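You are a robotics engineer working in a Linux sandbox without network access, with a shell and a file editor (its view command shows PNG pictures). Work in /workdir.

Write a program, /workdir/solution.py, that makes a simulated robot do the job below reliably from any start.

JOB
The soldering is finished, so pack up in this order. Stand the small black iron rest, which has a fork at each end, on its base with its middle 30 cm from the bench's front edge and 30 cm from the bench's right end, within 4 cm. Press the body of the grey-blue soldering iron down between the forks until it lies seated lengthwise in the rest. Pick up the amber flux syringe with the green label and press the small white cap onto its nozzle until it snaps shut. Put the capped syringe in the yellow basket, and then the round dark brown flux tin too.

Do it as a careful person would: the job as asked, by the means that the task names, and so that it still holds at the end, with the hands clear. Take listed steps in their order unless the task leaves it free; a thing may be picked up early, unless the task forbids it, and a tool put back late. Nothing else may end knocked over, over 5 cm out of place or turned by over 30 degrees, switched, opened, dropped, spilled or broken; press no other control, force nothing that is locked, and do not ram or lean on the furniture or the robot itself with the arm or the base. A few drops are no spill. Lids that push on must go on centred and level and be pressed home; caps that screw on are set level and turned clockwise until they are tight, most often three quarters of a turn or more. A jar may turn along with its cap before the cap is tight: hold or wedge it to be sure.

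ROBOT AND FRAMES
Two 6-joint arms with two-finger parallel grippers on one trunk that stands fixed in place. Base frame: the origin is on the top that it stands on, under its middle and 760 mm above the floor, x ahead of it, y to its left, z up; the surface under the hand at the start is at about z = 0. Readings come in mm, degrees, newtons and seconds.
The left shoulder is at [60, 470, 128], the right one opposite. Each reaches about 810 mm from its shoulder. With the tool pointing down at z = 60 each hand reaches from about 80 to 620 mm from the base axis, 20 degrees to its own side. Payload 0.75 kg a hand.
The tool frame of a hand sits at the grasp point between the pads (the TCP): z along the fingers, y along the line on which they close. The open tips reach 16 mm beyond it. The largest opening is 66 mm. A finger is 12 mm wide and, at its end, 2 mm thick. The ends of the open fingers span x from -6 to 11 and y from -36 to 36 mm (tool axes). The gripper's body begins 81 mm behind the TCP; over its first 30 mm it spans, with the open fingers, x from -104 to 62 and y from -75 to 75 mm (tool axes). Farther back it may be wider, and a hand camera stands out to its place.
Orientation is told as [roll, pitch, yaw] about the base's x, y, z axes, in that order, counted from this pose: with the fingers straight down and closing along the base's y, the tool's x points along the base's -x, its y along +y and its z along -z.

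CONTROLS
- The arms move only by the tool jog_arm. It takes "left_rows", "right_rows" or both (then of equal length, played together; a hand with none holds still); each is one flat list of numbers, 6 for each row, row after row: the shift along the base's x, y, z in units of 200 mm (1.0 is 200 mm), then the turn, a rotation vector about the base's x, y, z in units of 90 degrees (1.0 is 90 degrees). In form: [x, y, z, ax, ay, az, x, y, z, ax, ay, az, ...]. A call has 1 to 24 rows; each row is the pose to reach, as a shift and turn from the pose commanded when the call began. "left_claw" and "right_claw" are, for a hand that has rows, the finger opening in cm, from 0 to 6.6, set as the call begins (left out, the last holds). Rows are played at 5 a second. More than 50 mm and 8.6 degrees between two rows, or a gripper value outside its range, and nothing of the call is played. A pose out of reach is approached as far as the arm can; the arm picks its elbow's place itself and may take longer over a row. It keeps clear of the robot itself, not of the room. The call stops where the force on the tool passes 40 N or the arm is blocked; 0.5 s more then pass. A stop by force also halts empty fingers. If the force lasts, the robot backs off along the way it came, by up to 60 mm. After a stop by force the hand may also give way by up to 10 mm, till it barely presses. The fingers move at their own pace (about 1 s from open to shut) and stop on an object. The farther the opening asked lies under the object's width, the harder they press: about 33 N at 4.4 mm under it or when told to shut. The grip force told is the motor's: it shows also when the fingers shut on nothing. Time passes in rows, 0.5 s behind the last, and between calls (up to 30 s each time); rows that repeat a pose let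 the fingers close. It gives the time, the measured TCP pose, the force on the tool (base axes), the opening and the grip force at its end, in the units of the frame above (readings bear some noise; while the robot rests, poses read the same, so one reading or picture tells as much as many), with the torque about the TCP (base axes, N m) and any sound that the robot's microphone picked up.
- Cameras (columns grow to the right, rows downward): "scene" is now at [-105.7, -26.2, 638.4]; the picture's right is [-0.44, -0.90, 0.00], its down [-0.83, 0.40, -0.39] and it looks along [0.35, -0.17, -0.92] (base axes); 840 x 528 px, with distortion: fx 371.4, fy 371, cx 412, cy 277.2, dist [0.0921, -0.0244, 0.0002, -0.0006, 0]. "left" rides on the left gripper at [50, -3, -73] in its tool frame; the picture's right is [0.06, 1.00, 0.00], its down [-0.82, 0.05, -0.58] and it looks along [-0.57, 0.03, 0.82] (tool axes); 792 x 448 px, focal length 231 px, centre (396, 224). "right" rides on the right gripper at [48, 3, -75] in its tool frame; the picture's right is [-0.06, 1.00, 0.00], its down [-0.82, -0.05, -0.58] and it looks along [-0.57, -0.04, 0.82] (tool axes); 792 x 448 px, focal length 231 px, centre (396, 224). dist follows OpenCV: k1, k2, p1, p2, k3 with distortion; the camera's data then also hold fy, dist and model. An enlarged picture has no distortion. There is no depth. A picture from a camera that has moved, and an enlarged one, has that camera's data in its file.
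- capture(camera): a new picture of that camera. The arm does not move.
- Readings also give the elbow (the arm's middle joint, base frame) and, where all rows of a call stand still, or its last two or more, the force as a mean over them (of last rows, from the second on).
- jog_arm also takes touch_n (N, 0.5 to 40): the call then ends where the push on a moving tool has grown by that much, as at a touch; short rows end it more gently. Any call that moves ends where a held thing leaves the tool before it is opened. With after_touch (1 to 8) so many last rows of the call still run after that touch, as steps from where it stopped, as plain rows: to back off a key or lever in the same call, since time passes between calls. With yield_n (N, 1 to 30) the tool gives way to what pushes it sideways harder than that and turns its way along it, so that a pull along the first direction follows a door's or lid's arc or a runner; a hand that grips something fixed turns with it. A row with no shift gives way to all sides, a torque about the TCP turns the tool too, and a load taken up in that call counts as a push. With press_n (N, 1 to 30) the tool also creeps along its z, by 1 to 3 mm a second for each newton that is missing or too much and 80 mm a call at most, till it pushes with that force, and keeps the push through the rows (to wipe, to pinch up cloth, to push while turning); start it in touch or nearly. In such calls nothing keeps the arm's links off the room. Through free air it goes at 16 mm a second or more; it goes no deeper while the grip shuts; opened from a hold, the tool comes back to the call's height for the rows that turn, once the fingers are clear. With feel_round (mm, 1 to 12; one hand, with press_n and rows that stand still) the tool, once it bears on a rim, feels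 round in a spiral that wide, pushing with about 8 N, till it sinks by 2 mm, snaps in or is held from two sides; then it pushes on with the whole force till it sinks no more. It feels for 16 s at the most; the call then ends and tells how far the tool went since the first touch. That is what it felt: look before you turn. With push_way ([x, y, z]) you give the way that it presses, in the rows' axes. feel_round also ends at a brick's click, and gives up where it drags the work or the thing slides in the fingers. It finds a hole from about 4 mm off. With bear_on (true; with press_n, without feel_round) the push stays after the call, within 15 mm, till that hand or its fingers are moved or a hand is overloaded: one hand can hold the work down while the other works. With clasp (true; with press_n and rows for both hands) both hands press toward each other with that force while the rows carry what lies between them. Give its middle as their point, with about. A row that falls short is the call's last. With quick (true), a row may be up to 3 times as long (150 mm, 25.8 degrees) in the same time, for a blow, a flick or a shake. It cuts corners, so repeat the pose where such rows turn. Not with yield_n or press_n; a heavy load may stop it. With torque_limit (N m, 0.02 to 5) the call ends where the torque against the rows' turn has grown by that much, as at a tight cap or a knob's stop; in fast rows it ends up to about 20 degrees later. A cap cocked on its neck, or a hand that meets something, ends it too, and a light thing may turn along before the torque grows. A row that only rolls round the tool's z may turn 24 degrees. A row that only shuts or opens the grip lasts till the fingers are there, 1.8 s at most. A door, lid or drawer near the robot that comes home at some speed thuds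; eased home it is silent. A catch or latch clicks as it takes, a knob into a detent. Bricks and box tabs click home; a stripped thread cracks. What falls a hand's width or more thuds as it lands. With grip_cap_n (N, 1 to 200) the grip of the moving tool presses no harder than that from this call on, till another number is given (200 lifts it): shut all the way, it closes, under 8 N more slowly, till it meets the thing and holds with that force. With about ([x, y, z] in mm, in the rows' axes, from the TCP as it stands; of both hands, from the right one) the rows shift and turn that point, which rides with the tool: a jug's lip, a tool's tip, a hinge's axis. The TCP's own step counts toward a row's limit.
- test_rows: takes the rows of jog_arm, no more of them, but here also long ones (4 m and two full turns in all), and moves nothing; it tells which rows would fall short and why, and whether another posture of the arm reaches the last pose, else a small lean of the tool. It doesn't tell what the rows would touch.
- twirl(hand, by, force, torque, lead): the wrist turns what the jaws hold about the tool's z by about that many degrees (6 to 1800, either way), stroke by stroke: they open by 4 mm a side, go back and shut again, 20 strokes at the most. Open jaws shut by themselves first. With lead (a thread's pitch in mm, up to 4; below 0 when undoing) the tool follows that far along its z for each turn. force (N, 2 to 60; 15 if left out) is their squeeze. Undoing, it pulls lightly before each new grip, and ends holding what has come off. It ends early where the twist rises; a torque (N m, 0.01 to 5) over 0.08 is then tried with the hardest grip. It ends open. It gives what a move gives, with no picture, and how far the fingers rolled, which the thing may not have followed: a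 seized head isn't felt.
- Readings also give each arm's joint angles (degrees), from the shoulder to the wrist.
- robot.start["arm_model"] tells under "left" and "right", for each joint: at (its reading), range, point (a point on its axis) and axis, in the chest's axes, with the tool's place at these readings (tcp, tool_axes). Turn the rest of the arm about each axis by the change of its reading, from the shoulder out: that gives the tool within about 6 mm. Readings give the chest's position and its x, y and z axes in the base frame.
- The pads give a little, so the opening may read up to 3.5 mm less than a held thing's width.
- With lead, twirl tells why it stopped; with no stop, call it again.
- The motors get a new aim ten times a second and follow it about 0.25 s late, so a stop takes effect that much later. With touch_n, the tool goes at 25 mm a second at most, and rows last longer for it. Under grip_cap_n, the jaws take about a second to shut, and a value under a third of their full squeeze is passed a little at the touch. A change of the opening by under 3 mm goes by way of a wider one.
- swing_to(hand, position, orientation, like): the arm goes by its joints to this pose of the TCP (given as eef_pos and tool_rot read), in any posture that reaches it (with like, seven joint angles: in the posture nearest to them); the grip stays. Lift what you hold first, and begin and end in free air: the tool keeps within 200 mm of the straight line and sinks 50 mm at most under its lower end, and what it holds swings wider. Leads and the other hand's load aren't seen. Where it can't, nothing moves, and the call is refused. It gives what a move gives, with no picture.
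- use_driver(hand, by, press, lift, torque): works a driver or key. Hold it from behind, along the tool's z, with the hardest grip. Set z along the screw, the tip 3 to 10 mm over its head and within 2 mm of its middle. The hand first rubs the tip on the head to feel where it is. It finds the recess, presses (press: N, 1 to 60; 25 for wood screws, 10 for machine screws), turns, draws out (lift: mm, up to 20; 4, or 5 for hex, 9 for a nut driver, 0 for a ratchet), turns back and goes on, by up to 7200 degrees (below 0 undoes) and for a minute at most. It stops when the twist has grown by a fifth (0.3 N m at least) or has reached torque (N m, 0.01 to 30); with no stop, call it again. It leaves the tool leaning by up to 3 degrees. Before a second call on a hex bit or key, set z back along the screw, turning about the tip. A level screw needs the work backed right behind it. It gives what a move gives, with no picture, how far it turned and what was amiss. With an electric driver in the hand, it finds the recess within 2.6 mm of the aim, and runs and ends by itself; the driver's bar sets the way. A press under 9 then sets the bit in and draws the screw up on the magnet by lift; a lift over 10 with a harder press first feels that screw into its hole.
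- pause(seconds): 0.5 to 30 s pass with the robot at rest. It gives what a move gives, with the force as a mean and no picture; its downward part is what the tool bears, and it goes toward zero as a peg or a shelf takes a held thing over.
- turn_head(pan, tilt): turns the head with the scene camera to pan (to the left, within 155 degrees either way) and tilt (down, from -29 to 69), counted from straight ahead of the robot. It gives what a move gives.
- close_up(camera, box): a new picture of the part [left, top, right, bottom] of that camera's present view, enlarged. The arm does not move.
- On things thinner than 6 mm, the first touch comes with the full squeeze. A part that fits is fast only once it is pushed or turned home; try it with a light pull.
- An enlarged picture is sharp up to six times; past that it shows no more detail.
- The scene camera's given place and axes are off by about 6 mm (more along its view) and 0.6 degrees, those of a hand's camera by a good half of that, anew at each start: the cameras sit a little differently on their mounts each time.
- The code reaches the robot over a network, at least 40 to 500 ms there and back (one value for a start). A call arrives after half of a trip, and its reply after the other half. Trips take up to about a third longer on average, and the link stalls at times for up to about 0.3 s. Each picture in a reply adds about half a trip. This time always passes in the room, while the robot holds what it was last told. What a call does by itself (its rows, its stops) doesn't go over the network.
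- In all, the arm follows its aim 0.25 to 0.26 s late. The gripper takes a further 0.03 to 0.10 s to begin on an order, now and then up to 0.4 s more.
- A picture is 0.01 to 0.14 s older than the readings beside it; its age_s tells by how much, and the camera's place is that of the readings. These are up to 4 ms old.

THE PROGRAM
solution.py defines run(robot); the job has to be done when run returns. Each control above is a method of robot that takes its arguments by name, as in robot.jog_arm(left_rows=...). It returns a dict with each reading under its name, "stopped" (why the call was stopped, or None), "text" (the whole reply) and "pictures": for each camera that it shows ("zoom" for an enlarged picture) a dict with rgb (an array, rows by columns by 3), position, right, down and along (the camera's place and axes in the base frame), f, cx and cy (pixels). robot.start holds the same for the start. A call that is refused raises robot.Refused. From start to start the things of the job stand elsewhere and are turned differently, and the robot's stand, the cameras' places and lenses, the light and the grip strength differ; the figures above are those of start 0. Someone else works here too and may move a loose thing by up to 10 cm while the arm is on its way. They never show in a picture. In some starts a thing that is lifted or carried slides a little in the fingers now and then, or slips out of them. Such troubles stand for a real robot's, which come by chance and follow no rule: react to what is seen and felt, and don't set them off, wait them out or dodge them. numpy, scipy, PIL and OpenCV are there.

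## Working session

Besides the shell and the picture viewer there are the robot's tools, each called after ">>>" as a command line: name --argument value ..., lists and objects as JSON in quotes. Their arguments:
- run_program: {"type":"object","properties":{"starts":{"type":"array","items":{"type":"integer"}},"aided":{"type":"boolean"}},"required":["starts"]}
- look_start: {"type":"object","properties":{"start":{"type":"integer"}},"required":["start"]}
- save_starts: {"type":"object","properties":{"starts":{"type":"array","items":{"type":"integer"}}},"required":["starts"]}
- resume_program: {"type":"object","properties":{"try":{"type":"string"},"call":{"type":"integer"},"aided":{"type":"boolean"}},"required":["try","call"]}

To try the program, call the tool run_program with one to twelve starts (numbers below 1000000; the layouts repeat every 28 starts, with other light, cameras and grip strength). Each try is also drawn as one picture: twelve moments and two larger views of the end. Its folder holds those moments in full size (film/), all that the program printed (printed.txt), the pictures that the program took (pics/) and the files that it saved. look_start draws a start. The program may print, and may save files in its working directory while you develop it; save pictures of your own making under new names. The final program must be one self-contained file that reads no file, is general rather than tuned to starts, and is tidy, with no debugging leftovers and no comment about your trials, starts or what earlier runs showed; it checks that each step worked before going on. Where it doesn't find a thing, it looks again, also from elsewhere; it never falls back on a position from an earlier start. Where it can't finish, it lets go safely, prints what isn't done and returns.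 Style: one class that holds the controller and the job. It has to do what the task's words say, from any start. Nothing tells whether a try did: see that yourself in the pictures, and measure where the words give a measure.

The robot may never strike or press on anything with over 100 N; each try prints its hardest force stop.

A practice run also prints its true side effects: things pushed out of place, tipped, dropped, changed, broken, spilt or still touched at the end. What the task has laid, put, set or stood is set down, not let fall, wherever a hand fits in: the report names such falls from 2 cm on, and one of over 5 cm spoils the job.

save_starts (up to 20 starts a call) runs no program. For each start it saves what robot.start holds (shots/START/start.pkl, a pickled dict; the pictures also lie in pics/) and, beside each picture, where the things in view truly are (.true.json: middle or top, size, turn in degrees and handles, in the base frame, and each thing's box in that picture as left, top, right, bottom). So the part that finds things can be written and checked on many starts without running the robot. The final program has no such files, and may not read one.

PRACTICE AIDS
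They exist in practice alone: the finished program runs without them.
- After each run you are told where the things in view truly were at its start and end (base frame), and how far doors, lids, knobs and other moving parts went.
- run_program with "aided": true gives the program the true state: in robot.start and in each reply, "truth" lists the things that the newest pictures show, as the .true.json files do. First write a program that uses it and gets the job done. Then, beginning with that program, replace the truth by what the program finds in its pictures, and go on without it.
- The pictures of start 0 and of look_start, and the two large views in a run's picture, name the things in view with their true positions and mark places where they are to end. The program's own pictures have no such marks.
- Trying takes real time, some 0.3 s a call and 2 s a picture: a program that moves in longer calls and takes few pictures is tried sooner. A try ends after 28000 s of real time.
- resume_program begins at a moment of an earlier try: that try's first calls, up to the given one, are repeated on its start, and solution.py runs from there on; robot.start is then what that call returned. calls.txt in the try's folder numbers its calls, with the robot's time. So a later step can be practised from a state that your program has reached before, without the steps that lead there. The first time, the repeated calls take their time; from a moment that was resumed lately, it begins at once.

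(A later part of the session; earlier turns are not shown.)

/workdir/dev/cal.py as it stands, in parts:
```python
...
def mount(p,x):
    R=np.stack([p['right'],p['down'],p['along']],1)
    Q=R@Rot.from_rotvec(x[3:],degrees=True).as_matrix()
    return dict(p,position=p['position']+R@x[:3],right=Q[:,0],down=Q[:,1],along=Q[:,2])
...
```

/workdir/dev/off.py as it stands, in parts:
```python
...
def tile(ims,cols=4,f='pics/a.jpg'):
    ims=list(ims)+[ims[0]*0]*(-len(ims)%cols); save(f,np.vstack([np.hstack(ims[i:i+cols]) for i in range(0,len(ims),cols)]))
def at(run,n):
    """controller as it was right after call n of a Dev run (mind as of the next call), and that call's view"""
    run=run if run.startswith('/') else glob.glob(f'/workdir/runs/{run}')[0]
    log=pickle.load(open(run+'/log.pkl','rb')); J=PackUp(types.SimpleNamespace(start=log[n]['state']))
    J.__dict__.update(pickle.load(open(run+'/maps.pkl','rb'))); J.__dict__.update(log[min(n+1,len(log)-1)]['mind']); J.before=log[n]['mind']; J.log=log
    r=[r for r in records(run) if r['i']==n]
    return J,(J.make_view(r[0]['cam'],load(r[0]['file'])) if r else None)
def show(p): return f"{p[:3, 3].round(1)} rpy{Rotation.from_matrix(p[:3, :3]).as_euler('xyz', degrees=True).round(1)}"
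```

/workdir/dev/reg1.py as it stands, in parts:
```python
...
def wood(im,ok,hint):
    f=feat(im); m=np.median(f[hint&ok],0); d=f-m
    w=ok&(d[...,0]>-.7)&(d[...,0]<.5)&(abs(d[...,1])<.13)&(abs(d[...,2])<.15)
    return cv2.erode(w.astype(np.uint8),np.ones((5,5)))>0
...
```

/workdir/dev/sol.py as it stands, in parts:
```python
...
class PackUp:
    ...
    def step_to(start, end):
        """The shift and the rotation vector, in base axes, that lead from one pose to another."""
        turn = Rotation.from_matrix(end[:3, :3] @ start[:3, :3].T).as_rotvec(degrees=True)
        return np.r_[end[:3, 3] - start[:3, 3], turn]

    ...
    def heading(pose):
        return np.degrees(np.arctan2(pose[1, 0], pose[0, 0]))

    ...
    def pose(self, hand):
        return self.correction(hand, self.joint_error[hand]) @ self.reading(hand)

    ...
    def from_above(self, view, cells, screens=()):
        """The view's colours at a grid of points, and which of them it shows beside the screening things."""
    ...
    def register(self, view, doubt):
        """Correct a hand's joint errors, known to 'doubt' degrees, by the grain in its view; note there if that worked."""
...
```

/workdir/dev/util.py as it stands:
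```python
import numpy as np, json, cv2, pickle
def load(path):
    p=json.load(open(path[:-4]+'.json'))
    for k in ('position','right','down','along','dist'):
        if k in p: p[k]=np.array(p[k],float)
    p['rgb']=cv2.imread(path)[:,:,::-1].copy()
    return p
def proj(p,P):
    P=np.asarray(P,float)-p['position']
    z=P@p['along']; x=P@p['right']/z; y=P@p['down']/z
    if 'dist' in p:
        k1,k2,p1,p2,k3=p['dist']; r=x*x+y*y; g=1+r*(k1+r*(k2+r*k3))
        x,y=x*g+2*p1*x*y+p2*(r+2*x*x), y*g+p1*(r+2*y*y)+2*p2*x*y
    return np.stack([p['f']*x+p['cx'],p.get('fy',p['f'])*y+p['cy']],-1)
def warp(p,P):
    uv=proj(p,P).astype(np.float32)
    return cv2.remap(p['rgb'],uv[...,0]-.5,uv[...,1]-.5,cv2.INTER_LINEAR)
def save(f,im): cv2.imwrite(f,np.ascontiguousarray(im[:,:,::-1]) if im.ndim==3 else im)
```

```bash
cd /workdir; ls -l --time-style=full-iso runs/019_start*/film.png; cat > dev/d.sh <<'E'
#!/bin/sh
# d.sh run from to [grep -v pattern]
awk -F'[][ ]' -v a=$2 -v b=$3 '$2>=a && $2<=b' /workdir/runs/$1/dev.txt | grep -v -E "${4:-zzzz}" | sed -E 's/ +/ /g; s/\[ /[/g; s/\.( |\])/\1/g; s/\.0([], ])/\1/g' | cut -c1-${W:-200}
E
chmod +x dev/d.sh; dev/d.sh 019_start5 33 125 'register right True|scene'
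```

```text
-rw-r--r-- 1 agent agent 1745462 1970-01-01 00:00:00.000000000 +0000 runs/019_start0/film.png
-rw-r--r-- 1 agent agent 1651535 1970-01-01 00:00:00.000000000 +0000 runs/019_start11/film.png
-rw-r--r-- 1 agent agent 1639234 1970-01-01 00:00:00.000000000 +0000 runs/019_start2/film.png
-rw-r--r-- 1 agent agent 1449772 1970-01-01 00:00:00.000000000 +0000 runs/019_start5/film.png
[33 t43] claw right 64 -> 66.1 0 at [94.6 -241.4 147.8]
[35 t52] travel right [230.4 -239.2 45.8] rpy[180 0 88.1] q [53 -4 129 -0 56 145] left [2.1 0.8 3.2 1.6 -0.3 -0 ]
[36 t52] fit rest ['right'] [230.4 -237.5 0.7] rpy[0 -0 87.9] q0.75 moved [-0.1 -0.3 0.7 0 0 -0.2] true [230, -236, 14] 88 0
[37 t55] slide right [-0.8 1.4 -19.4] left [0.2 -0 -1.1 -0.2 -0.2 0.2] F [0.2, 2.7, 6] 
[38 t55] fit rest ['right'] [230.1 -237.5 0.3] rpy[0 -0.1 88.1] q0.73 moved [-0.3 0.1 -0.3 0 -0 0.2] true [230, -236, 14] 88 0
[39 t58] slide right [0.2 -0.4 -22.9] left [-1.6 0.6 -1.7 0 0.1 -0.1] F [2.7, 1.4, 6.4] 
[40 t60] slide right [-1.6 0.6 -1.7] left [0.4 -0.4 1.3 0 0.1 -0 ] F [1.5, 1.7, 7] 
[41 t61] slide right [0.4 -0.4 1.3] left [0.3 -1.1 0.2 0 -0 -0.2] F [-1.5, -0.8, -9.5] 
[42 t63] claw right 0 -> 43.5 26.8 at [230.5 -238.1 2.1]
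[43 t66] slide right [0 0 30] left [0.1 -0.2 0.6 0 -0.1 -0 ] F [-0.4, -0.1, -11.1] 
[44 t66] fit ? ['right'] [230.1 -237.9 31.4] rpy[-179.7 -0.2 88 ] q0.72 moved [-0.3 0.4 0.4 -0 -0.1 0.1]
[45 t70] jog_arm TEXT ['stopped in row 11 (right hand): the held thing left the tool; the commanded pose is now the measured one'] stopped in row 11 (right hand): the held thing left the tool; the com
[45 t70] TROUBLE the right arm was stopped: stopped in row 11 (right hand): the held thing left the tool; the commanded pose is now the measured one
[46 t72] slide right [0 0 30] left [-3 -3.1 0.5 0.2 -0.1 0 ] F [1, 1.5, -8.7] 
[47 t76] travel right [230 -360 178.2] rpy[-180 0 -147] q [33 -29 124 0 85 -0] left [-0.9 0.9 -0 -0.1 -1.4 0.4]
[48 t78] travel left [230 360 178.2] rpy[180 0 147] q [33 -29 124 -0 85 -0] left [0.2 1.6 1.1 0.3 -0.1 0 ]
[61 t90] claw right 64 -> 64.4 0.2 at [231.5 -360 180.8]
[62 t95] travel right [194.2 -268.8 45.8] rpy[180 0 105] q [56 -13 137 -0 55 131] left [0.6 0.4 0.6 1.6 -0.2 -0.3]
[63 t95] fit rest ['right'] [193.2 -267.1 -0.2] rpy[0.1 0.1 105.2] q0.70 moved [-0.5 -0.2 -0.2 -0.1 0 0.2] true [193, -266, 14] 105 0
[64 t98] slide right [0.4 -0.1 -22.8] left [1.5 0.9 1.1 0.2 -0 0.2] F [-0.1, 3.2, 6] 
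[65 t98] fit rest ['right'] [193.5 -267.1 0.9] rpy[-0 0 105] q0.73 moved [0.3 -0.1 1.1 0.1 -0.1 -0.2] true [193, -266, 14] 105 0
[66 t101] slide right [1.3 0.9 -20.6] left [-0.4 -1 -1.2 -0.2 0.2 0.2] F [2.1, 2.1, 7.1] 
[67 t103] slide right [-0.4 -1 -1.2] left [0.4 0.2 1.3 -0 -0.3 0 ] F [0.2, 2.4, 5] 
[68 t105] slide right [0.4 0.2 1.3] left [-0.4 0.3 0.7 -0.1 -0.1 -0.1] F [0.1, -0.5, -8.6] 
[69 t107] claw right 0 -> 43.5 27.2 at [194.6 -268.9 1.6]
[70 t109] slide right [0 0 30] left [-0.1 0.2 0.5 0.1 -0.2 -0.1] F [-1.1, 0.7, -11.7] 
[71 t109] fit ? ['right'] [194.3 -268.1 31.4] rpy[180 -0 105.4] q0.70 moved [-0.4 0.5 0.4 0.3 -0.3 -0 ]
[72 t113] travel right [143.4 -321.2 25.3] rpy[-179.7 0.2 135.4] q [60 -24 152 -0 52 104] left [0.5 1.2 -0.8 0.2 -0.4 0.6]
[73 t113] fit ? ['right'] [142.8 -322.1 26 ] rpy[-178.1 0.3 134.4] q0.72 moved [0 -0.2 -0.2 -0.2 0.1 -0.2]
[74 t116] slide right [0.6 0.9 -17.8] left [1.8 2.6 -0.3 0.5 -0.4 -0.7] F [-1, 1.2, 5.9] 
[75 t118] slide right [1.8 2.6 -0.3] left [-0.3 -0.3 1 0.1 0.1 0.3] F [-5.8, -6.5, -1.7] 
[76 t120] slide right [-0.3 -0.3 -8 ] left [0.7 0.5 -1.1 0.2 -0.3 0.2] F [-1.8, -1.4, 15.7] 
[79 t125] claw right 64 -> 62.3 0.1 at [144.8 -317.7 0.5]
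[80 t128] slide right [0 0 45] left [0.6 1.9 0.8 0.3 -0.2 -0 ] F [1.6, 0.6, -9.5] 
[81 t128] fit rest ['right'] [140.2 -320.7 -0.3] rpy[0.3 -0.2 135.3] q0.72 moved [-0.2 -0.5 -0.2 0 -0 0.1] true [139, -320, 14] 135 0
[82 t130] claw right 40 -> 39.7 0.1 at [144 -319.4 45 ]
[85 t138] travel right [-106.1 -360.6 48 ] rpy[180 -15 -166.1] q [131 -28 151 17 51 107] left [-0.4 -0.1 -1.6 0.3 0 0.3]
[86 t138] fit iron ['right'] [-113.4 -362.3 7 ] rpy[-0 0 13.9] q0.87 moved [1.5 0.5 -1.5 -0 0 -0 ] true [-85, -354, 9] 14 0
[87 t141] slide right [2.6 2.4 -25.5] left [-1 -0.6 1.4 0 0.1 0.1] F [-0.7, -1.6, 7.5] 
[88 t141] fit iron ['right'] [-113.5 -362.3 7.1] rpy[-0 0 13.9] q0.86 moved [-0.1 -0 0.1 0 -0 0 ] true [-85, -354, 9] 14 0
[89 t142] jog_arm TEXT ["right hand out of reach, approached as far as the arm can: row 2 (row 2: the arm would meet the robot's body; short by 6 mm and 0 degrees)"] None
[89 t142] slide right [-0.9 -1 -20.8] left [-1.1 -0.8 -20.5 0.1 0.1 0.1] F [-0.4, -1.4, 7.1] 
[89 t142] TROUBLE the right hand is held up
[90 t145] slide right [0 0 30] left [0.4 -2 -0.3 -0.4 -0.3 -0.4] F [-2.9, -0.6, -9.6] 
[91 t150] travel right [230 -360 178.2] rpy[-180 0 -147] q [33 -29 124 0 85 -0] left [2.8 -1.6 -2.3 -0.3 -1.6 0.5]
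[92 t152] travel left [230 360 178.2] rpy[180 0 147] q [33 -29 124 -0 85 -0] left [-0.4 0.6 0.4 -0.5 -0.3 0.1]
[105 t162] claw right 40 -> 39.7 0.1 at [228.4 -358.2 183 ]
[106 t167] travel right [-106.1 -360.6 48 ] rpy[-180 -15 -166.1] q [131 -28 151 17 51 107] left [-3.1 1.1 2.8 0.8 1.4 -0.4]
[107 t167] fit iron ['right'] [-113.3 -362.5 7 ] rpy[-0 0 13.9] q0.85 moved [1.5 0.3 -1.5 -0 0 0.1] true [-85, -354, 9] 14 0
[108 t169] jog_arm TEXT ["right hand out of reach, approached as far as the arm can: row 4 (row 4: the arm would meet the robot's body; short by 8 mm and 1 degrees)"] None
[108 t169] slide right [-1.7 1.9 -21.4] left [-0.6 1.4 -10.7 0.6 1 0.2] F [0.7, 0.9, 8.5] 
[109 t170] jog_arm TEXT ["right hand out of reach, approached as far as the arm can: row 3 (row 3: the arm would meet the robot's body; short by 5 mm and 1 degrees)"] None
[109 t170] slide right [-0.6 1.4 -10.7] left [-0.7 0.9 -8.1 0.1 0.6 0.1] F [-0.5, 0.6, 7.6] 
[110 t172] jog_arm TEXT ["right hand out of reach, approached as far as the arm can: row 2 (row 2: the arm would meet the robot's body; short by 5 mm and 0 degrees)"] None
[110 t172] slide right [-0.7 0.9 -8.1] left [-0.8 1.1 -7.9 0.2 0.7 0.1] F [0.3, 0.8, 6.3] 
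[111 t172] jog_arm TEXT ["right hand out of reach, approached as far as the arm can: row 2 (row 2: the arm would meet the robot's body; short by 5 mm and 0 degrees)"] None
[111 t172] slide right [-0.8 1.1 -7.9] left [-1 1.2 -7.7 0.2 0.7 0.1] F [0.1, 0.1, 6.9] 
[112 t172] fit iron ['right'] [-113.3 -362.7 7.1] rpy[-0 0.1 13.9] q0.86 moved [0.1 -0.2 0 -0 0 -0 ] true [-85, -354, 9] 14 0
[113 t174] jog_arm TEXT ["right hand out of reach, approached as far as the arm can: row 2 (row 2: the arm would meet the robot's body; short by 7 mm and 0 degrees)"] None
[113 t174] slide right [-1 1.1 -30 ] left [-1.2 1.2 -29.7 0.1 0.7 0.2] F [-0.3, 0.2, 5.9] 
[113 t174] TROUBLE the right hand is held up
[114 t177] slide right [0 0 30] left [-0 -1.5 -1 -0.3 -0.3 -0.4] F [-1.8, 0.7, -9.9] 
[115 t182] travel right [230 -360 178.2] rpy[-180 0 -147] q [33 -29 124 0 85 -0] left [1.4 -0.6 0.4 0.4 -1.6 0.2]
[116 t183] travel left [230 360 178.2] rpy[180 0 147] q [33 -29 124 -0 85 -0] left [0.1 0.6 -1 -0.1 0.1 0.1]
```

```bash
cd /workdir && W=170 dev/d.sh 019_start11 76 400 'register .* True|scene|slide|claw (left|right) [1-9]|230 -?360' | awk 'NR<=22 || NR>=50' | sed 's/out of reach, approached as far as the arm can//' | head -120
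```

```text
[79 t164] fit iron ['right'] [171.6 -123.3 24.9] rpy[0.4 0.2 -166.9] q0.85 moved [-0.6 -0.2 -0.8 0 0.1 0.3] true [142, -129, 27] -167 0
[80 t170] travel right [230 -360 178.2] rpy[-180 0 -147] q [33 -29 124 0 85 -0] left [0.8 -1.4 -1.2 0.1 -0.9 0.1]
[82 t176] travel right [24.4 -190.4 48.5] rpy[180 0 -81.3] q [97 -5 128 0 56 -1] left [-1.1 1.7 0.8 -0.2 0.1 -0.1]
[83 t176] fit syringe ['right'] [20.6 -166.3 8.5] rpy[0 0.2 98.8] q0.75 moved [-0.1 0.3 -0.5 -0.2 -0 0 ] true [21, -166, 9] -81 90
[85 t180] fit syringe ['right'] [20.7 -166.2 8.2] rpy[-0 0.5 98.7] q0.66 moved [0.1 0.1 -0.3 -0.3 -0.1 -0 ] true [21, -166, 9] -81 90
[90 t193] claw right 0 -> 15.6 28.9 at [25.4 -190.8 3.6]
[92 t196] fit ? ['right'] [25.5 -189.7 35.1] rpy[-179.2 -2.5 -81.1] q0.62 moved [0.5 0 2.2 -1.4 -0.8 0.2]
[94 t204] travel right [-10 -170 60] rpy[-138.9 20.6 -82 ] q [132 5 128 -49 68 70] left [2 -1.5 -1.1 0 0.3 -1.1]
[95 t204] fit ? ['right'] [-9.2 -168.1 61.7] rpy[-139 20.8 -79.8] q0.71 moved [0.5 -0.5 0.1 0.1 0.1 1 ]
[97 t213] travel left [2.8 -109.7 111.3] rpy[-134.9 0.8 121.2] q [82 34 71 47 63 4] left [-0.8 0.9 -0.5 0.2 0.3 -1.1]
[98 t213] register left False [0 0 0 0 0 0]
[102 t224] claw left 0 -> 0 22.7 at [-23.5 -125.9 81.2]
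[104 t229] TROUBLE the left hand missed its grip
[108 t243] travel right [230 -360 178.2] rpy[-180 0 -147] q [33 -29 124 0 85 -0] left [-0.6 1.3 0.4 0.1 0.3 0.1]
[110 t251] travel left [230 360 178.2] rpy[180 0 147] q [33 -29 124 -0 85 -0] left [0.1 0.1 -1.9 -0.1 -0.9 0.2]
[125 t273] travel right [190 -170 60] rpy[138.8 20.6 -98.1] q [41 12 119 44 74 -72] left [-0.1 2.3 0.7 -0 -0.6 0.8]
[126 t273] register right False [0 0 0 0 0 0]
[126 t273] fit ? ['right'] [190.2 -171.9 59.1] rpy[138 20.9 -100.2] q0.70 moved [0.1 0.4 -0.2 0.4 0 -1 ]
[128 t283] travel left [178.3 -114.6 109.6] rpy[135.6 0.3 58.6] q [91 34 71 -45 58 -11] left [-0.6 -0.9 1.7 0.6 -0.9 0.8]
[129 t283] register left False [0 0 0 0 0 0]
[134 t296] claw left 0 -> 11.3 28.8 at [204.7 -126.6 76.9]
[136 t301] TROUBLE the left hand missed its grip
[227 t521] register left False [0 0 0 0 0 0]
[227 t521] fit ? ['left'] [42.1 82 86.1] rpy[-178.6 -54.1 -46.2] q0.33 moved [-2.2 3.4 -0.9 4.7 2.9 -0.2]
[227 t521] fit ? ['left'] [42.7 80.3 85.4] rpy[-177.5 -52.7 -47.1] q0.32 moved [-1.5 1.7 -1.6 6.2 3.4 -0.2]
[227 t521] fit ? ['left'] [39.2 84.3 83.8] rpy[-179.5 -47.4 -46.5] q0.53 moved [-5.1 5.7 -3.1 -1.5 -2.6 -1.2]
[227 t521] fit ? ['left'] [40.9 82.2 84.3] rpy[166.7 -73 -33.5] q0.44 moved [-3.3 3.6 -2.7 -1.6 3.2 -1.4]
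[227 t521] fit ? ['left'] [45.9 74.8 83.5] rpy[175.2 -65 -40.8] q0.34 moved [-2 -0.1 -0.4 -5 -2.8 -0.2]
[227 t521] fit ? ['left'] [49.6 77 86.9] rpy[177.9 -38 -44 ] q0.33 moved [1.7 2.1 3 3.8 5.4 -0.5]
[227 t521] fit ? ['left'] [45.3 75.9 84.6] rpy[174.5 -66 -40.4] q0.35 moved [-2.6 1 0.7 4.8 7.2 -0.7]
[227 t521] fit ? ['left'] [39.8 82.6 80.3] rpy[-176.1 -58.4 -48.6] q0.39 moved [-1.9 1.6 -0.6 2.6 -1 -0.3]
[227 t521] fit ? ['left'] [40.7 82.9 80.5] rpy[-179.1 -45.6 -46.3] q0.51 moved [-1.1 1.8 -0.4 0 -1.5 -0.7]
[227 t521] fit ? ['left'] [37.6 82.4 79.3] rpy[172.5 -76.9 -37.3] q0.54 moved [-4.1 1.3 -1.6 -2.6 -0.9 0.4]
[227 t521] fit ? ['left'] [45.7 75.7 77.5] rpy[173.6 -60.3 -39.2] q0.36 moved [0.4 -1.7 -0.3 -2.6 1.2 0.1]
[227 t521] fit ? ['left'] [44.3 79.6 76.6] rpy[-179.8 -40.8 -46.4] q0.45 moved [-1 2.2 -1.3 3 2.1 -1.4]
[227 t521] fit ? ['left'] [43.4 80.3 77.9] rpy[165.6 -71.8 -31.7] q0.42 moved [-1.9 2.9 -0 -1.2 4.4 -0.6]
[227 t521] fit ? ['left'] [46.5 78.1 94.2] rpy[172.4 -51.2 -39.1] q0.32 moved [-0.3 2 1.2 2.7 8.7 -0.5]
[227 t521] fit ? ['left'] [45.6 80.3 93.5] rpy[177.5 -42.4 -44.3] q0.38 moved [-1.2 4.2 0.5 0.6 2.5 -1.1]
[227 t521] fit ? ['left'] [47.3 78.2 94.3] rpy[168.7 -62.3 -35.4] q0.29 moved [0.5 2 1.3 5 11.6 -1.1]
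[227 t521] fit ? ['left'] [50.7 74.2 90.7] rpy[171 -58.2 -37.6] q0.31 moved [0.2 1.7 0.7 -2.3 3.7 -0.4]
[227 t521] fit ? ['left'] [49.1 76.1 89.4] rpy[178.6 -36.9 -44.8] q0.34 moved [-1.3 3.7 -0.5 5 5.8 -0.9]
[227 t521] fit ? ['left'] [50.9 74.1 92.5] rpy[171.6 -62.5 -37.7] q0.26 moved [0.4 1.6 2.5 5.9 10.6 -0.7]
[233 t541] travel right [120.2 -99.8 48.5] rpy[-180 0 105] q [81 10 110 -0 60 156] left [-1.9 -0.4 1.1 1.6 0.4 -0 ]
[234 t541] fit cap ['right'] [119.6 -100.1 6.2] rpy[-0 0 -0] q0.91 moved [-0.5 -0.3 0.2 -0 0 0 ] true [120, -99, 6] -89 0
[236 t544] fit cap ['right'] [119.6 -100 6.7] rpy[-0.1 -0 0 ] q0.86 moved [0 0.1 0.5 -0.1 -0 0 ] true [120, -99, 6] -89 0
[238 t550] claw right 0 -> 12 28.3 at [119.9 -98.8 3.9]
[240 t553] fit ? ['right'] [121.1 -100 33.4] rpy[179.9 -0.2 104.7] q0.80 moved [0.2 -0.8 -2.1 0 0 0 ]
[243 t566] jog_arm TEXT ['right hand : row 14 (row 14: the arm would meet the other arm; short by 3 mm and 4 degrees)'] None
[243 t566] travel right [40.9 77.7 125.8] rpy[180 0 -44.8] q [92 45 37 0 98 -43] left [-19.8 2.8 1.1 1.1 0.8 5.6]
[244 t566] register right False [0 0 0 0 0 0]
[245 t570] TROUBLE the right hand is held up
[247 t579] travel right [230 -360 178.2] rpy[-180 0 -147] q [33 -29 124 0 85 -0] left [36.8 -2.3 16.9 -1.9 -1.3 -2.6]
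[252 t598] travel left [230 360 178.2] rpy[180 0 147] q [33 -29 124 -0 85 -0] left [-0.8 -0.1 1.1 0.3 0.1 0 ]
[265 t621] travel left [89.2 -209.3 94 ] rpy[-178.8 -42.3 -106.1] q [83 42 59 22 41 145] left [1.2 2 -0.2 -0 -0.1 0.1]
[266 t621] register left False [0 0 0 0 0 0]
[266 t621] fit ? ['left'] [90.1 -204.9 91.2] rpy[-179.1 -36.4 -106.4] q0.52 moved [2.2 6.4 -3.1 5.7 -1.6 -0.4]
[266 t621] fit ? ['left'] [90.3 -205.3 92.7] rpy[-179.7 -36.3 -106.4] q0.53 moved [2.4 6.1 -1.6 5.9 -1.1 -0.7]
[266 t621] fit ? ['left'] [89 -207.2 92.9] rpy[-172.7 -22.6 -109.8] q0.53 moved [1.1 4.1 -1.4 2.7 -7 -1.3]
[266 t621] fit ? ['left'] [86.2 -214.9 97 ] rpy[-175.4 -66.4 -107.8] q0.52 moved [-1.8 -3.6 2.7 -9.2 1.3 1.6]
[266 t621] fit ? ['left'] [86.8 -212.4 90.9] rpy[-177.1 -28.8 -106.4] q0.38 moved [-0.1 2.8 1.1 12.5 -5.2 0.8]
[266 t621] fit ? ['left'] [87.1 -212 89.9] rpy[-174.7 -20.3 -108.8] q0.46 moved [0.1 3.2 0.1 5.5 -6 -1.2]
[266 t621] fit ? ['left'] [86.2 -216.1 90.8] rpy[-173.5 -66.2 -109.9] q0.29 moved [-0.8 -0.9 0.9 -9.2 0.5 1.2]
[266 t621] fit ? ['left'] [86.6 -212.9 92.5] rpy[-179.8 -47.5 -105.2] q0.48 moved [-2.8 -6.5 2.9 -4.9 2 0.3]
[266 t621] fit ? ['left'] [93.1 -203.4 89.7] rpy[-178.2 -29 -107.3] q0.55 moved [3.7 3 0.2 -2 -0.3 -1.1]
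[266 t621] fit ? ['left'] [90.8 -203.9 88.2] rpy[-176.2 -70 -109.4] q0.54 moved [1.4 2.4 -1.4 -12.4 2.9 -0.7]
[266 t621] fit ? ['left'] [90.3 -198.8 79.5] rpy[-179.4 -37.2 -105.2] q0.59 moved [1.9 11.4 -5.6 4.9 -1 0.7]
[266 t621] fit ? ['left'] [89.5 -207 85.1] rpy[-172.9 -18.6 -110 ] q0.51 moved [1.2 3.3 -0 6.4 -8.2 -1.8]
[266 t621] fit ? ['left'] [86.3 -215.3 87.8] rpy[-174.4 -66.9 -109.3] q0.50 moved [-2.1 -5 2.7 -9.8 1.1 1 ]
[266 t621] fit ? ['left'] [86.6 -212.3 97.7] rpy[-177.1 -29.6 -106.6] q0.42 moved [0 4 -1.3 11.7 -5.1 0.6]
[266 t621] fit ? ['left'] [89.2 -213.1 98.9] rpy[176.9 -22.2 -103.9] q0.49 moved [2.7 3.2 -0.1 5.8 2.2 0.2]
[266 t621] fit ? ['left'] [86.2 -214.1 98.9] rpy[-175 -66.9 -108 ] q0.47 moved [-0.3 2.2 -0.1 -9.8 1.3 1.8]
[266 t621] fit ? ['left'] [86.7 -213.9 91.5] rpy[-174.2 -45.7 -109.2] q0.64 moved [1.2 6.3 -3 -4.4 -2.2 0.2]
[266 t621] fit ? ['left'] [86.6 -212.9 93.9] rpy[-174 -19.9 -108.9] q0.47 moved [1.1 7.3 -0.7 5.7 -6.7 -1.1]
[266 t621] fit ? ['left'] [85.7 -215.5 93.8] rpy[-174.4 -65.8 -108.9] q0.50 moved [0.2 4.7 -0.8 -8.8 0.7 1.4]
[271 t636] jog_arm TEXT ['right hand : row 9 (row 9: the arm would meet the other arm; short by 19 mm and 3 degrees)'] None
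[271 t636] travel right [90.1 -195.6 119.8] rpy[-180 0 -104.4] q [84 -12 121 0 71 8] left [-41.3 33 -9.6 -0.2 -0.1 8.7]
[273 t638] jog_arm TEXT ['right hand : row 1 (row 1: the arm would meet the other arm; short by 4 mm and 0 degrees)'] None
[273 t638] TROUBLE the right hand is held up
[274 t642] travel right [230 -360 178.2] rpy[-180 0 -147] q [33 -29 124 0 85 -0] left [-1.6 0 -0.6 0.2 -0.5 -0 ]
[278 t656] travel left [230 360 178.2] rpy[180 0 147] q [33 -29 124 -0 85 -0] left [0.4 -2.4 -1.9 -1.2 -1.5 -0.1]
[292 t684] travel left [40.6 -182 96.9] rpy[176.9 -38.6 -103.6] q [87 37 66 20 42 152] left [1.2 -1.5 -0.1 -0.3 -0.2 0.1]
[293 t684] register left False [0 0 0 0 0 0]
[293 t684] fit ? ['left'] [43.4 -170.4 94.1] rpy[176.1 -35.2 -105 ] q0.34 moved [4 10.1 -2.9 3.2 -0.4 -1.9]
[293 t684] fit ? ['left'] [43.5 -170.4 93.8] rpy[176.4 -34.9 -104.6] q0.39 moved [4 10.1 -3.2 3.4 -0.7 -1.3]
[293 t684] fit ? ['left'] [40.7 -176.2 96.2] rpy[178.7 -24.3 -104.9] q0.28 moved [1.3 4.3 -0.7 -1.3 -1.2 0.1]
[293 t684] fit ? ['left'] [39.4 -181.2 97.5] rpy[174.5 -54.8 -101.5] q0.08 moved [-0 -0.7 0.6 -1.3 0.8 -0.3]
[293 t684] fit ? ['left'] [40.3 -175.5 87.8] rpy[178.5 -24.9 -105.7] q0.46 moved [2.1 8.5 -4.5 12.7 -5 -1.2]
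[293 t684] fit ? ['left'] [38.5 -181.7 91.8] rpy[179.7 -15.4 -106.2] q0.29 moved [0.3 2.3 -0.5 7 -4.5 -0.9]
[293 t684] fit ? ['left'] [39.8 -184.3 92.6] rpy[177.1 -56.1 -103.6] q0.07 moved [1.6 -0.3 0.3 -2.9 -0.3 -0.4]
[293 t684] fit ? ['left'] [43.8 -170.1 90.8] rpy[-178.1 -33.8 -108 ] q0.49 moved [3.1 5 -1.8 3.3 -5.4 -1.5]
[293 t684] fit ? ['left'] [42.5 -171.2 92.1] rpy[179.4 -10 -106.4] q0.39 moved [1.9 4 -0.5 12.3 -5.8 -1.3]
[293 t684] fit ? ['left'] [44.8 -171.4 95.3] rpy[171.6 -59.6 -100 ] q0.30 moved [4.1 3.7 2.7 -5.7 3.3 -1.3]
[293 t684] fit ? ['left'] [45.7 -170.1 84.4] rpy[177.2 -31.7 -106.1] q0.57 moved [6.2 8.5 -3.5 6.3 -2.2 -2.3]
[293 t684] fit ? ['left'] [40.8 -178.8 87.4] rpy[177.8 -17.9 -105.6] q0.24 moved [1.3 -0.1 -0.6 5.1 -2.1 -0.9]
[293 t684] fit ? ['left'] [37.5 -183.1 90.3] rpy[171.5 -59.8 -97.9] q0.47 moved [-2 -4.4 2.3 -6 3.2 0.7]
[293 t684] fit ? ['left'] [37.9 -182.4 98.5] rpy[178.6 -24.5 -104.6] q0.46 moved [-0.2 3.4 -2.8 13 -5.1 -0.1]
[293 t684] fit ? ['left'] [38.9 -179.9 100 ] rpy[179.6 -18 -106.3] q0.30 moved [0.7 6 -1.3 4.6 -3.7 -1 ]
[293 t684] fit ? ['left'] [37.3 -185.4 101.1] rpy[172.4 -57.6 -99.6] q0.15 moved [-0.9 0.4 -0.2 -3.9 2.5 -0.2]
[293 t684] fit ? ['left'] [38.4 -181.1 92.8] rpy[177.8 -25 -103.9] q0.52 moved [1.5 8.2 -3.8 12.8 -4.2 0.2]
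[293 t684] fit ? ['left'] [37.5 -182.6 94.8] rpy[179.5 -14.7 -106.3] q0.49 moved [0.6 6.8 -1.9 7.8 -4.5 -1.1]
[293 t684] fit ? ['left'] [37.7 -188.3 96.1] rpy[174.9 -54.3 -101.9] q0.06 moved [0.8 1.1 -0.5 -0.8 0.5 -0.5]
[301 t706] jog_arm TEXT ['right hand : row 13 (row 13: the arm would meet the other arm; short by 9 mm and 1 degrees)'] None
[301 t706] travel right [40.5 -167.6 113.9] rpy[-180 0 -108.6] q [93 -7 117 0 70 22] left [-44.1 15.6 -10.7 -0.3 1.4 5.4]
[303 t708] jog_arm TEXT ['right hand : row 1 (row 1: the arm would meet the other arm; short by 8 mm and 1 degrees)'] None
[303 t708] TROUBLE the right hand is held up
[304 t712] travel right [230 -360 178.2] rpy[-180 0 -147] q [33 -29 124 0 85 -0] left [6.9 -4.5 1 -0.5 -0.9 -0.7]
[308 t727] travel left [230 360 178.2] rpy[180 0 147] q [33 -29 124 -0 85 -0] left [1.3 -0.3 -2.4 -1.1 -1.8 -0.6]
[322 t754] travel left [29.9 -189.1 110.8] rpy[175.7 -45.3 -115.5] q [84 39 64 37 45 128] left [-1.2 -3.7 5.4 -0.7 -0.1 -0.2]
[323 t754] register left False [0 0 0 0 0 0]
[323 t754] fit ? ['left'] [32.9 -185.3 105.7] rpy[175.6 -44.7 -116.2] q0.58 moved [1.8 0 0.3 -0.1 -0.2 -1 ]
[323 t754] fit ? ['left'] [33 -185.3 105.4] rpy[175.4 -44.7 -116.2] q0.58 moved [2 0 0.1 -0.1 -0.1 -1.1]
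[323 t754] fit ? ['left'] [32.8 -181.6 105.6] rpy[170.5 -23.9 -112 ] q0.50 moved [1.7 3.7 0.3 7.4 2.2 1.8]
[323 t754] fit ? ['left'] [31.9 -188.1 105.8] rpy[161.9 -69.4 -103.9] q0.05 moved [0.8 -2.8 0.4 -7.7 7.7 -1.7]
[323 t754] fit ? ['left'] [30.5 -183.7 98.5] rpy[178.3 -46.7 -116.8] q0.32 moved [1.7 5.2 -2.6 -2.7 -1.1 0.4]
[323 t754] fit ? ['left'] [31.6 -183.5 102 ] rpy[170.4 -21 -112.6] q0.50 moved [2.8 5.4 0.8 10.1 1.1 1.4]
[323 t754] fit ? ['left'] [33.2 -182.7 97.2] rpy[179 -57.8 -117.8] q0.15 moved [4.3 6.3 -3.9 0.4 -3.5 -0.4]
[323 t754] fit ? ['left'] [35.1 -185.6 101 ] rpy[-179.1 -41.8 -121.1] q0.54 moved [1.9 -4.8 0.5 0.6 -5 -2.3]
[323 t754] fit ? ['left'] [33.4 -181 103.1] rpy[169.9 -24.2 -111.9] q0.49 moved [0.2 -0.2 2.7 7.4 2.8 1.6]
[323 t754] fit ? ['left'] [33.4 -181.1 101.8] rpy[168.2 -64.8 -108.5] q0.17 moved [0.2 -0.3 1.4 -4 4 -0.4]
[323 t754] fit ? ['left'] [31.3 -183.9 96.5] rpy[178.4 -45 -116.8] q0.49 moved [0.4 0.5 0.3 -1.2 -1.9 0.4]
```

View /workdir/runs/019_start11/film.png

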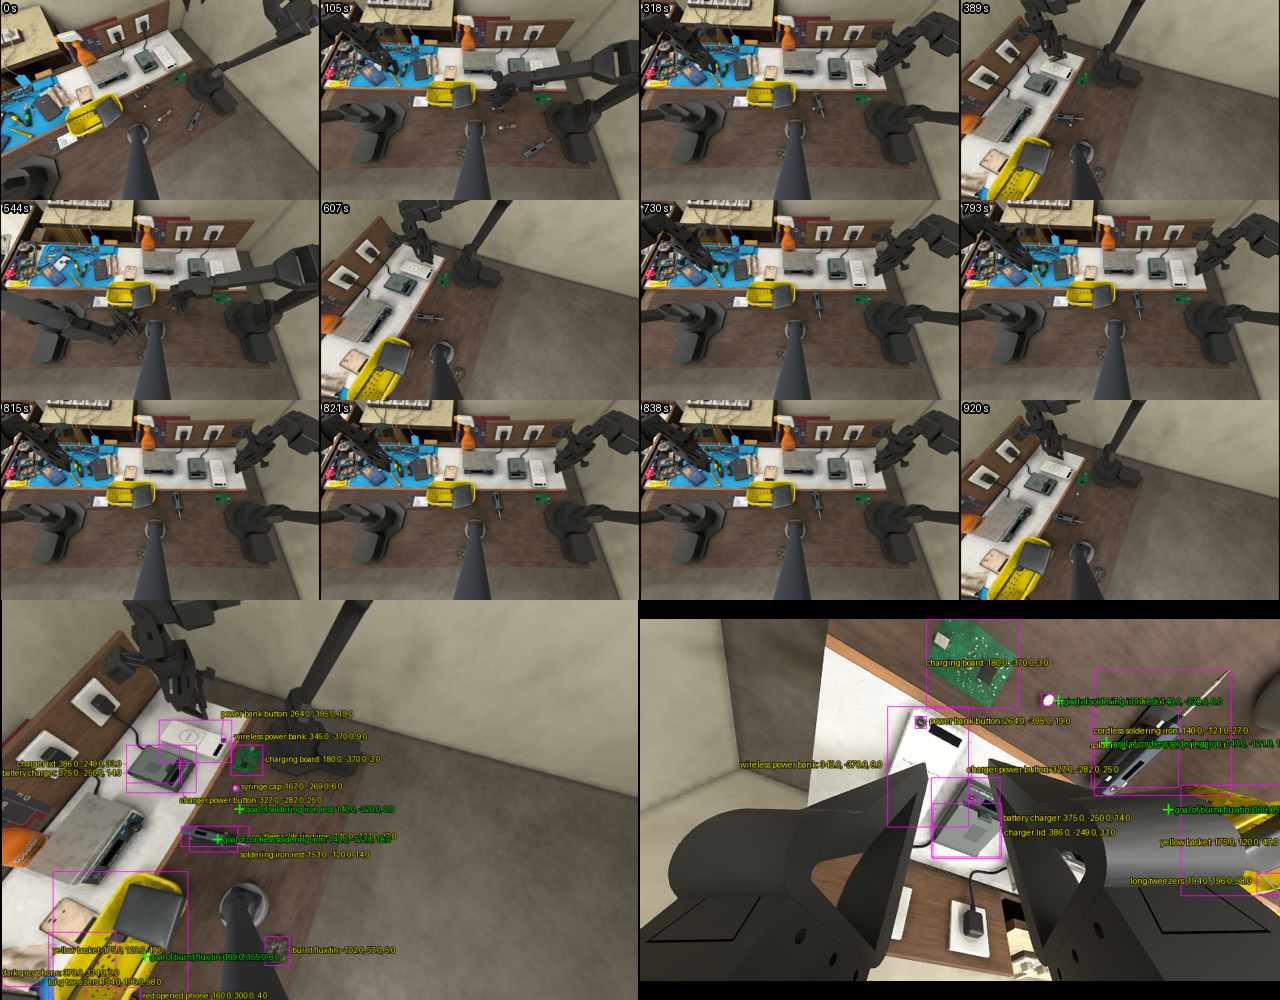

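```bash
cd /workdir
cat > dev/t18.py <<'E'
from off import *
ims=[]
for run in ('019_start11','019_start2'):
    J,v=at(run,10); print(J.corner[:2,3],J.heading(J.corner))
    rgb,sh=J.from_above(v,J.cells); a=(rgb*1.4).clip(0,255).astype(np.uint8); e=cv2.morphologyEx(J.wood.astype(np.uint8),cv2.MORPH_GRADIENT,np.ones((3,3)))>0; a[e]=(0,255,0)
    ims.append(cv2.resize(a[60:700][::-1,::-1],(792,448),interpolation=cv2.INTER_AREA))
for n in (98,129,227,266):
    J,v=at('019_start11',n); ims.append(v['rgb'].astype(np.uint8))
tile(ims,2)
E
python dev/t18.py;  W=170 dev/d.sh 019_start11 26 33 
```

```text
[-162. -410.] 0.0
[ -63. -572.] 0.0
[29 t47] travel left [100 240 148.2] rpy[180 0 90] q [80 -22 124 -0 78 -10] left [0.9 -1.1 -0.6 0.3 -0.3 -0.2]
[30 t47] fit ? ['left'] [98.3 235 142.1] rpy[-179.7 0.3 90.2] q0.78 moved [-0.8 -6.1 -6.7 0 0 0 ]
[30 t47] fit ? ['left'] [98.3 234.7 142.8] rpy[-179.8 0.4 89.9] q0.86 moved [-0 -0.3 0.7 -0.1 -0.1 -0.3]
[30 t47] register left True [-8.4 -8 -1.4 -2 0 2.1]
[31 t51] travel left [152.6 229.9 184 ] rpy[180 20 105] q [67 -33 127 3 66 -9] left [1.4 0.4 3.9 -0.7 -0.7 0.1]
[32 t51] register left True [0.5 1.4 0.8 0.1 -0.7 0.1]
[33 t56] travel left [230 360 178.2] rpy[180 0 147] q [33 -29 124 -0 85 -0] left [0.5 0 -2.2 -0.4 0.5 0.4]
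```

View /workdir/pics/a.jpg

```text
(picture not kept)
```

```bash
cd /workdir && cat > dev/t19.py <<'E'
from off import *
for n in (30,32,98,126,129,227,266,293):
    J,v=at('019_start11',n); h=v['camera']; e=J.joint_error[h].copy(); p=J.pose(h)
    mg=J.match_grain; cnt=[]
    def m(*a):
        r=mg(*a); cnt.append(len(r[0])); return r
    J.match_grain=m
    for d in (0.7,2,4):
        J.joint_error[h]=e.copy(); cnt.clear(); t=time.time(); J.register(v,d); print(n,h,d,v['placed'],cnt,e,J.joint_error[h],J.step_to(p,J.pose(h)).round(1),f'{time.time()-t:.1f}s')
        if v['placed']: break
print(show(J.mount['left']))
E
python dev/t19.py
```

```text
30 left 0.7 True [281, 281, 281] [ 2.04 -0.15  0.4   0.24 -2.29  4.04] [ 2.05 -0.16  0.4   0.23 -2.28  4.06] [-0.  0.  0. -0. -0. -0.] 0.5s
32 left 0.7 True [170, 181, 175] [ 2.54 -0.52  0.49 -0.72 -2.2   4.74] [ 2.53 -0.49  0.47 -0.71 -2.19  4.73] [ 0.  -0.1 -0.   0.   0.  -0. ] 0.4s
98 left 0.7 False [24, 7, 1] [ 2.54 -0.52  0.49 -0.72 -2.2   4.74] [ 2.54 -0.52  0.49 -0.72 -2.2   4.74] [0. 0. 0. 0. 0. 0.] 0.5s
98 left 2 True [153, 221, 223] [ 2.54 -0.52  0.49 -0.72 -2.2   4.74] [ 0.65 -0.22  0.71 -0.01 -3.44  2.65] [20.  -5.3 -2.5 -1.6 -0.5  1.5] 0.5s
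126 right 0.7 False [45, 44, 36] [ 1.22  0.75 -0.73 -6.09  0.13  2.4 ] [ 1.22  0.75 -0.73 -6.09  0.13  2.4 ] [0. 0. 0. 0. 0. 0.] 0.4s
126 right 2 False [42, 43, 36] [ 1.22  0.75 -0.73 -6.09  0.13  2.4 ] [ 1.22  0.75 -0.73 -6.09  0.13  2.4 ] [0. 0. 0. 0. 0. 0.] 0.4s
126 right 4 False [40, 43, 36] [ 1.22  0.75 -0.73 -6.09  0.13  2.4 ] [ 1.22  0.75 -0.73 -6.09  0.13  2.4 ] [0. 0. 0. 0. 0. 0.] 0.4s
129 left 0.7 False [7, 3, 0] [ 2.54 -0.52  0.49 -0.72 -2.2   4.74] [ 2.54 -0.52  0.49 -0.72 -2.2   4.74] [0. 0. 0. 0. 0. 0.] 0.4s
129 left 2 True [31, 41, 40] [ 2.54 -0.52  0.49 -0.72 -2.2   4.74] [ 0.29 -3.44  7.21 -2.93 -7.31  8.26] [19.2 13.9 -6.6 -1.8  0.4  0.6] 0.5s
227 left 0.7 False [23, 15, 24] [ 2.54 -0.52  0.49 -0.72 -2.2   4.74] [ 2.54 -0.52  0.49 -0.72 -2.2   4.74] [0. 0. 0. 0. 0. 0.] 0.4s
227 left 2 True [58, 55, 36] [ 2.54 -0.52  0.49 -0.72 -2.2   4.74] [ 0.56 -0.37 -0.22  2.72 -2.15  0.02] [13.3  4.3 -5.   3.5 -0.5  2.1] 0.4s
266 left 0.7 False [78, 17, 5] [ 2.54 -0.52  0.49 -0.72 -2.2   4.74] [ 2.54 -0.52  0.49 -0.72 -2.2   4.74] [0. 0. 0. 0. 0. 0.] 0.7s
266 left 2 True [107, 133, 353] [ 2.54 -0.52  0.49 -0.72 -2.2   4.74] [ 0.38  0.21 -0.07 -0.27 -2.31  2.82] [25.  -0.6 -3.9 -0.3 -0.8  0.9] 0.6s
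293 left 0.7 False [69, 22, 15] [ 2.54 -0.52  0.49 -0.72 -2.2   4.74] [ 2.54 -0.52  0.49 -0.72 -2.2   4.74] [0. 0. 0. 0. 0. 0.] 0.7s
293 left 2 True [233, 345, 345] [ 2.54 -0.52  0.49 -0.72 -2.2   4.74] [ 0.38  0.48 -0.42 -0.13 -2.11  2.77] [23.2 -3.4 -4.4 -0.2 -0.6  0.7] 0.5s
[ 1.1 -1.4 -8.6] rpy[ 0.1  0.1 -0.3]
```

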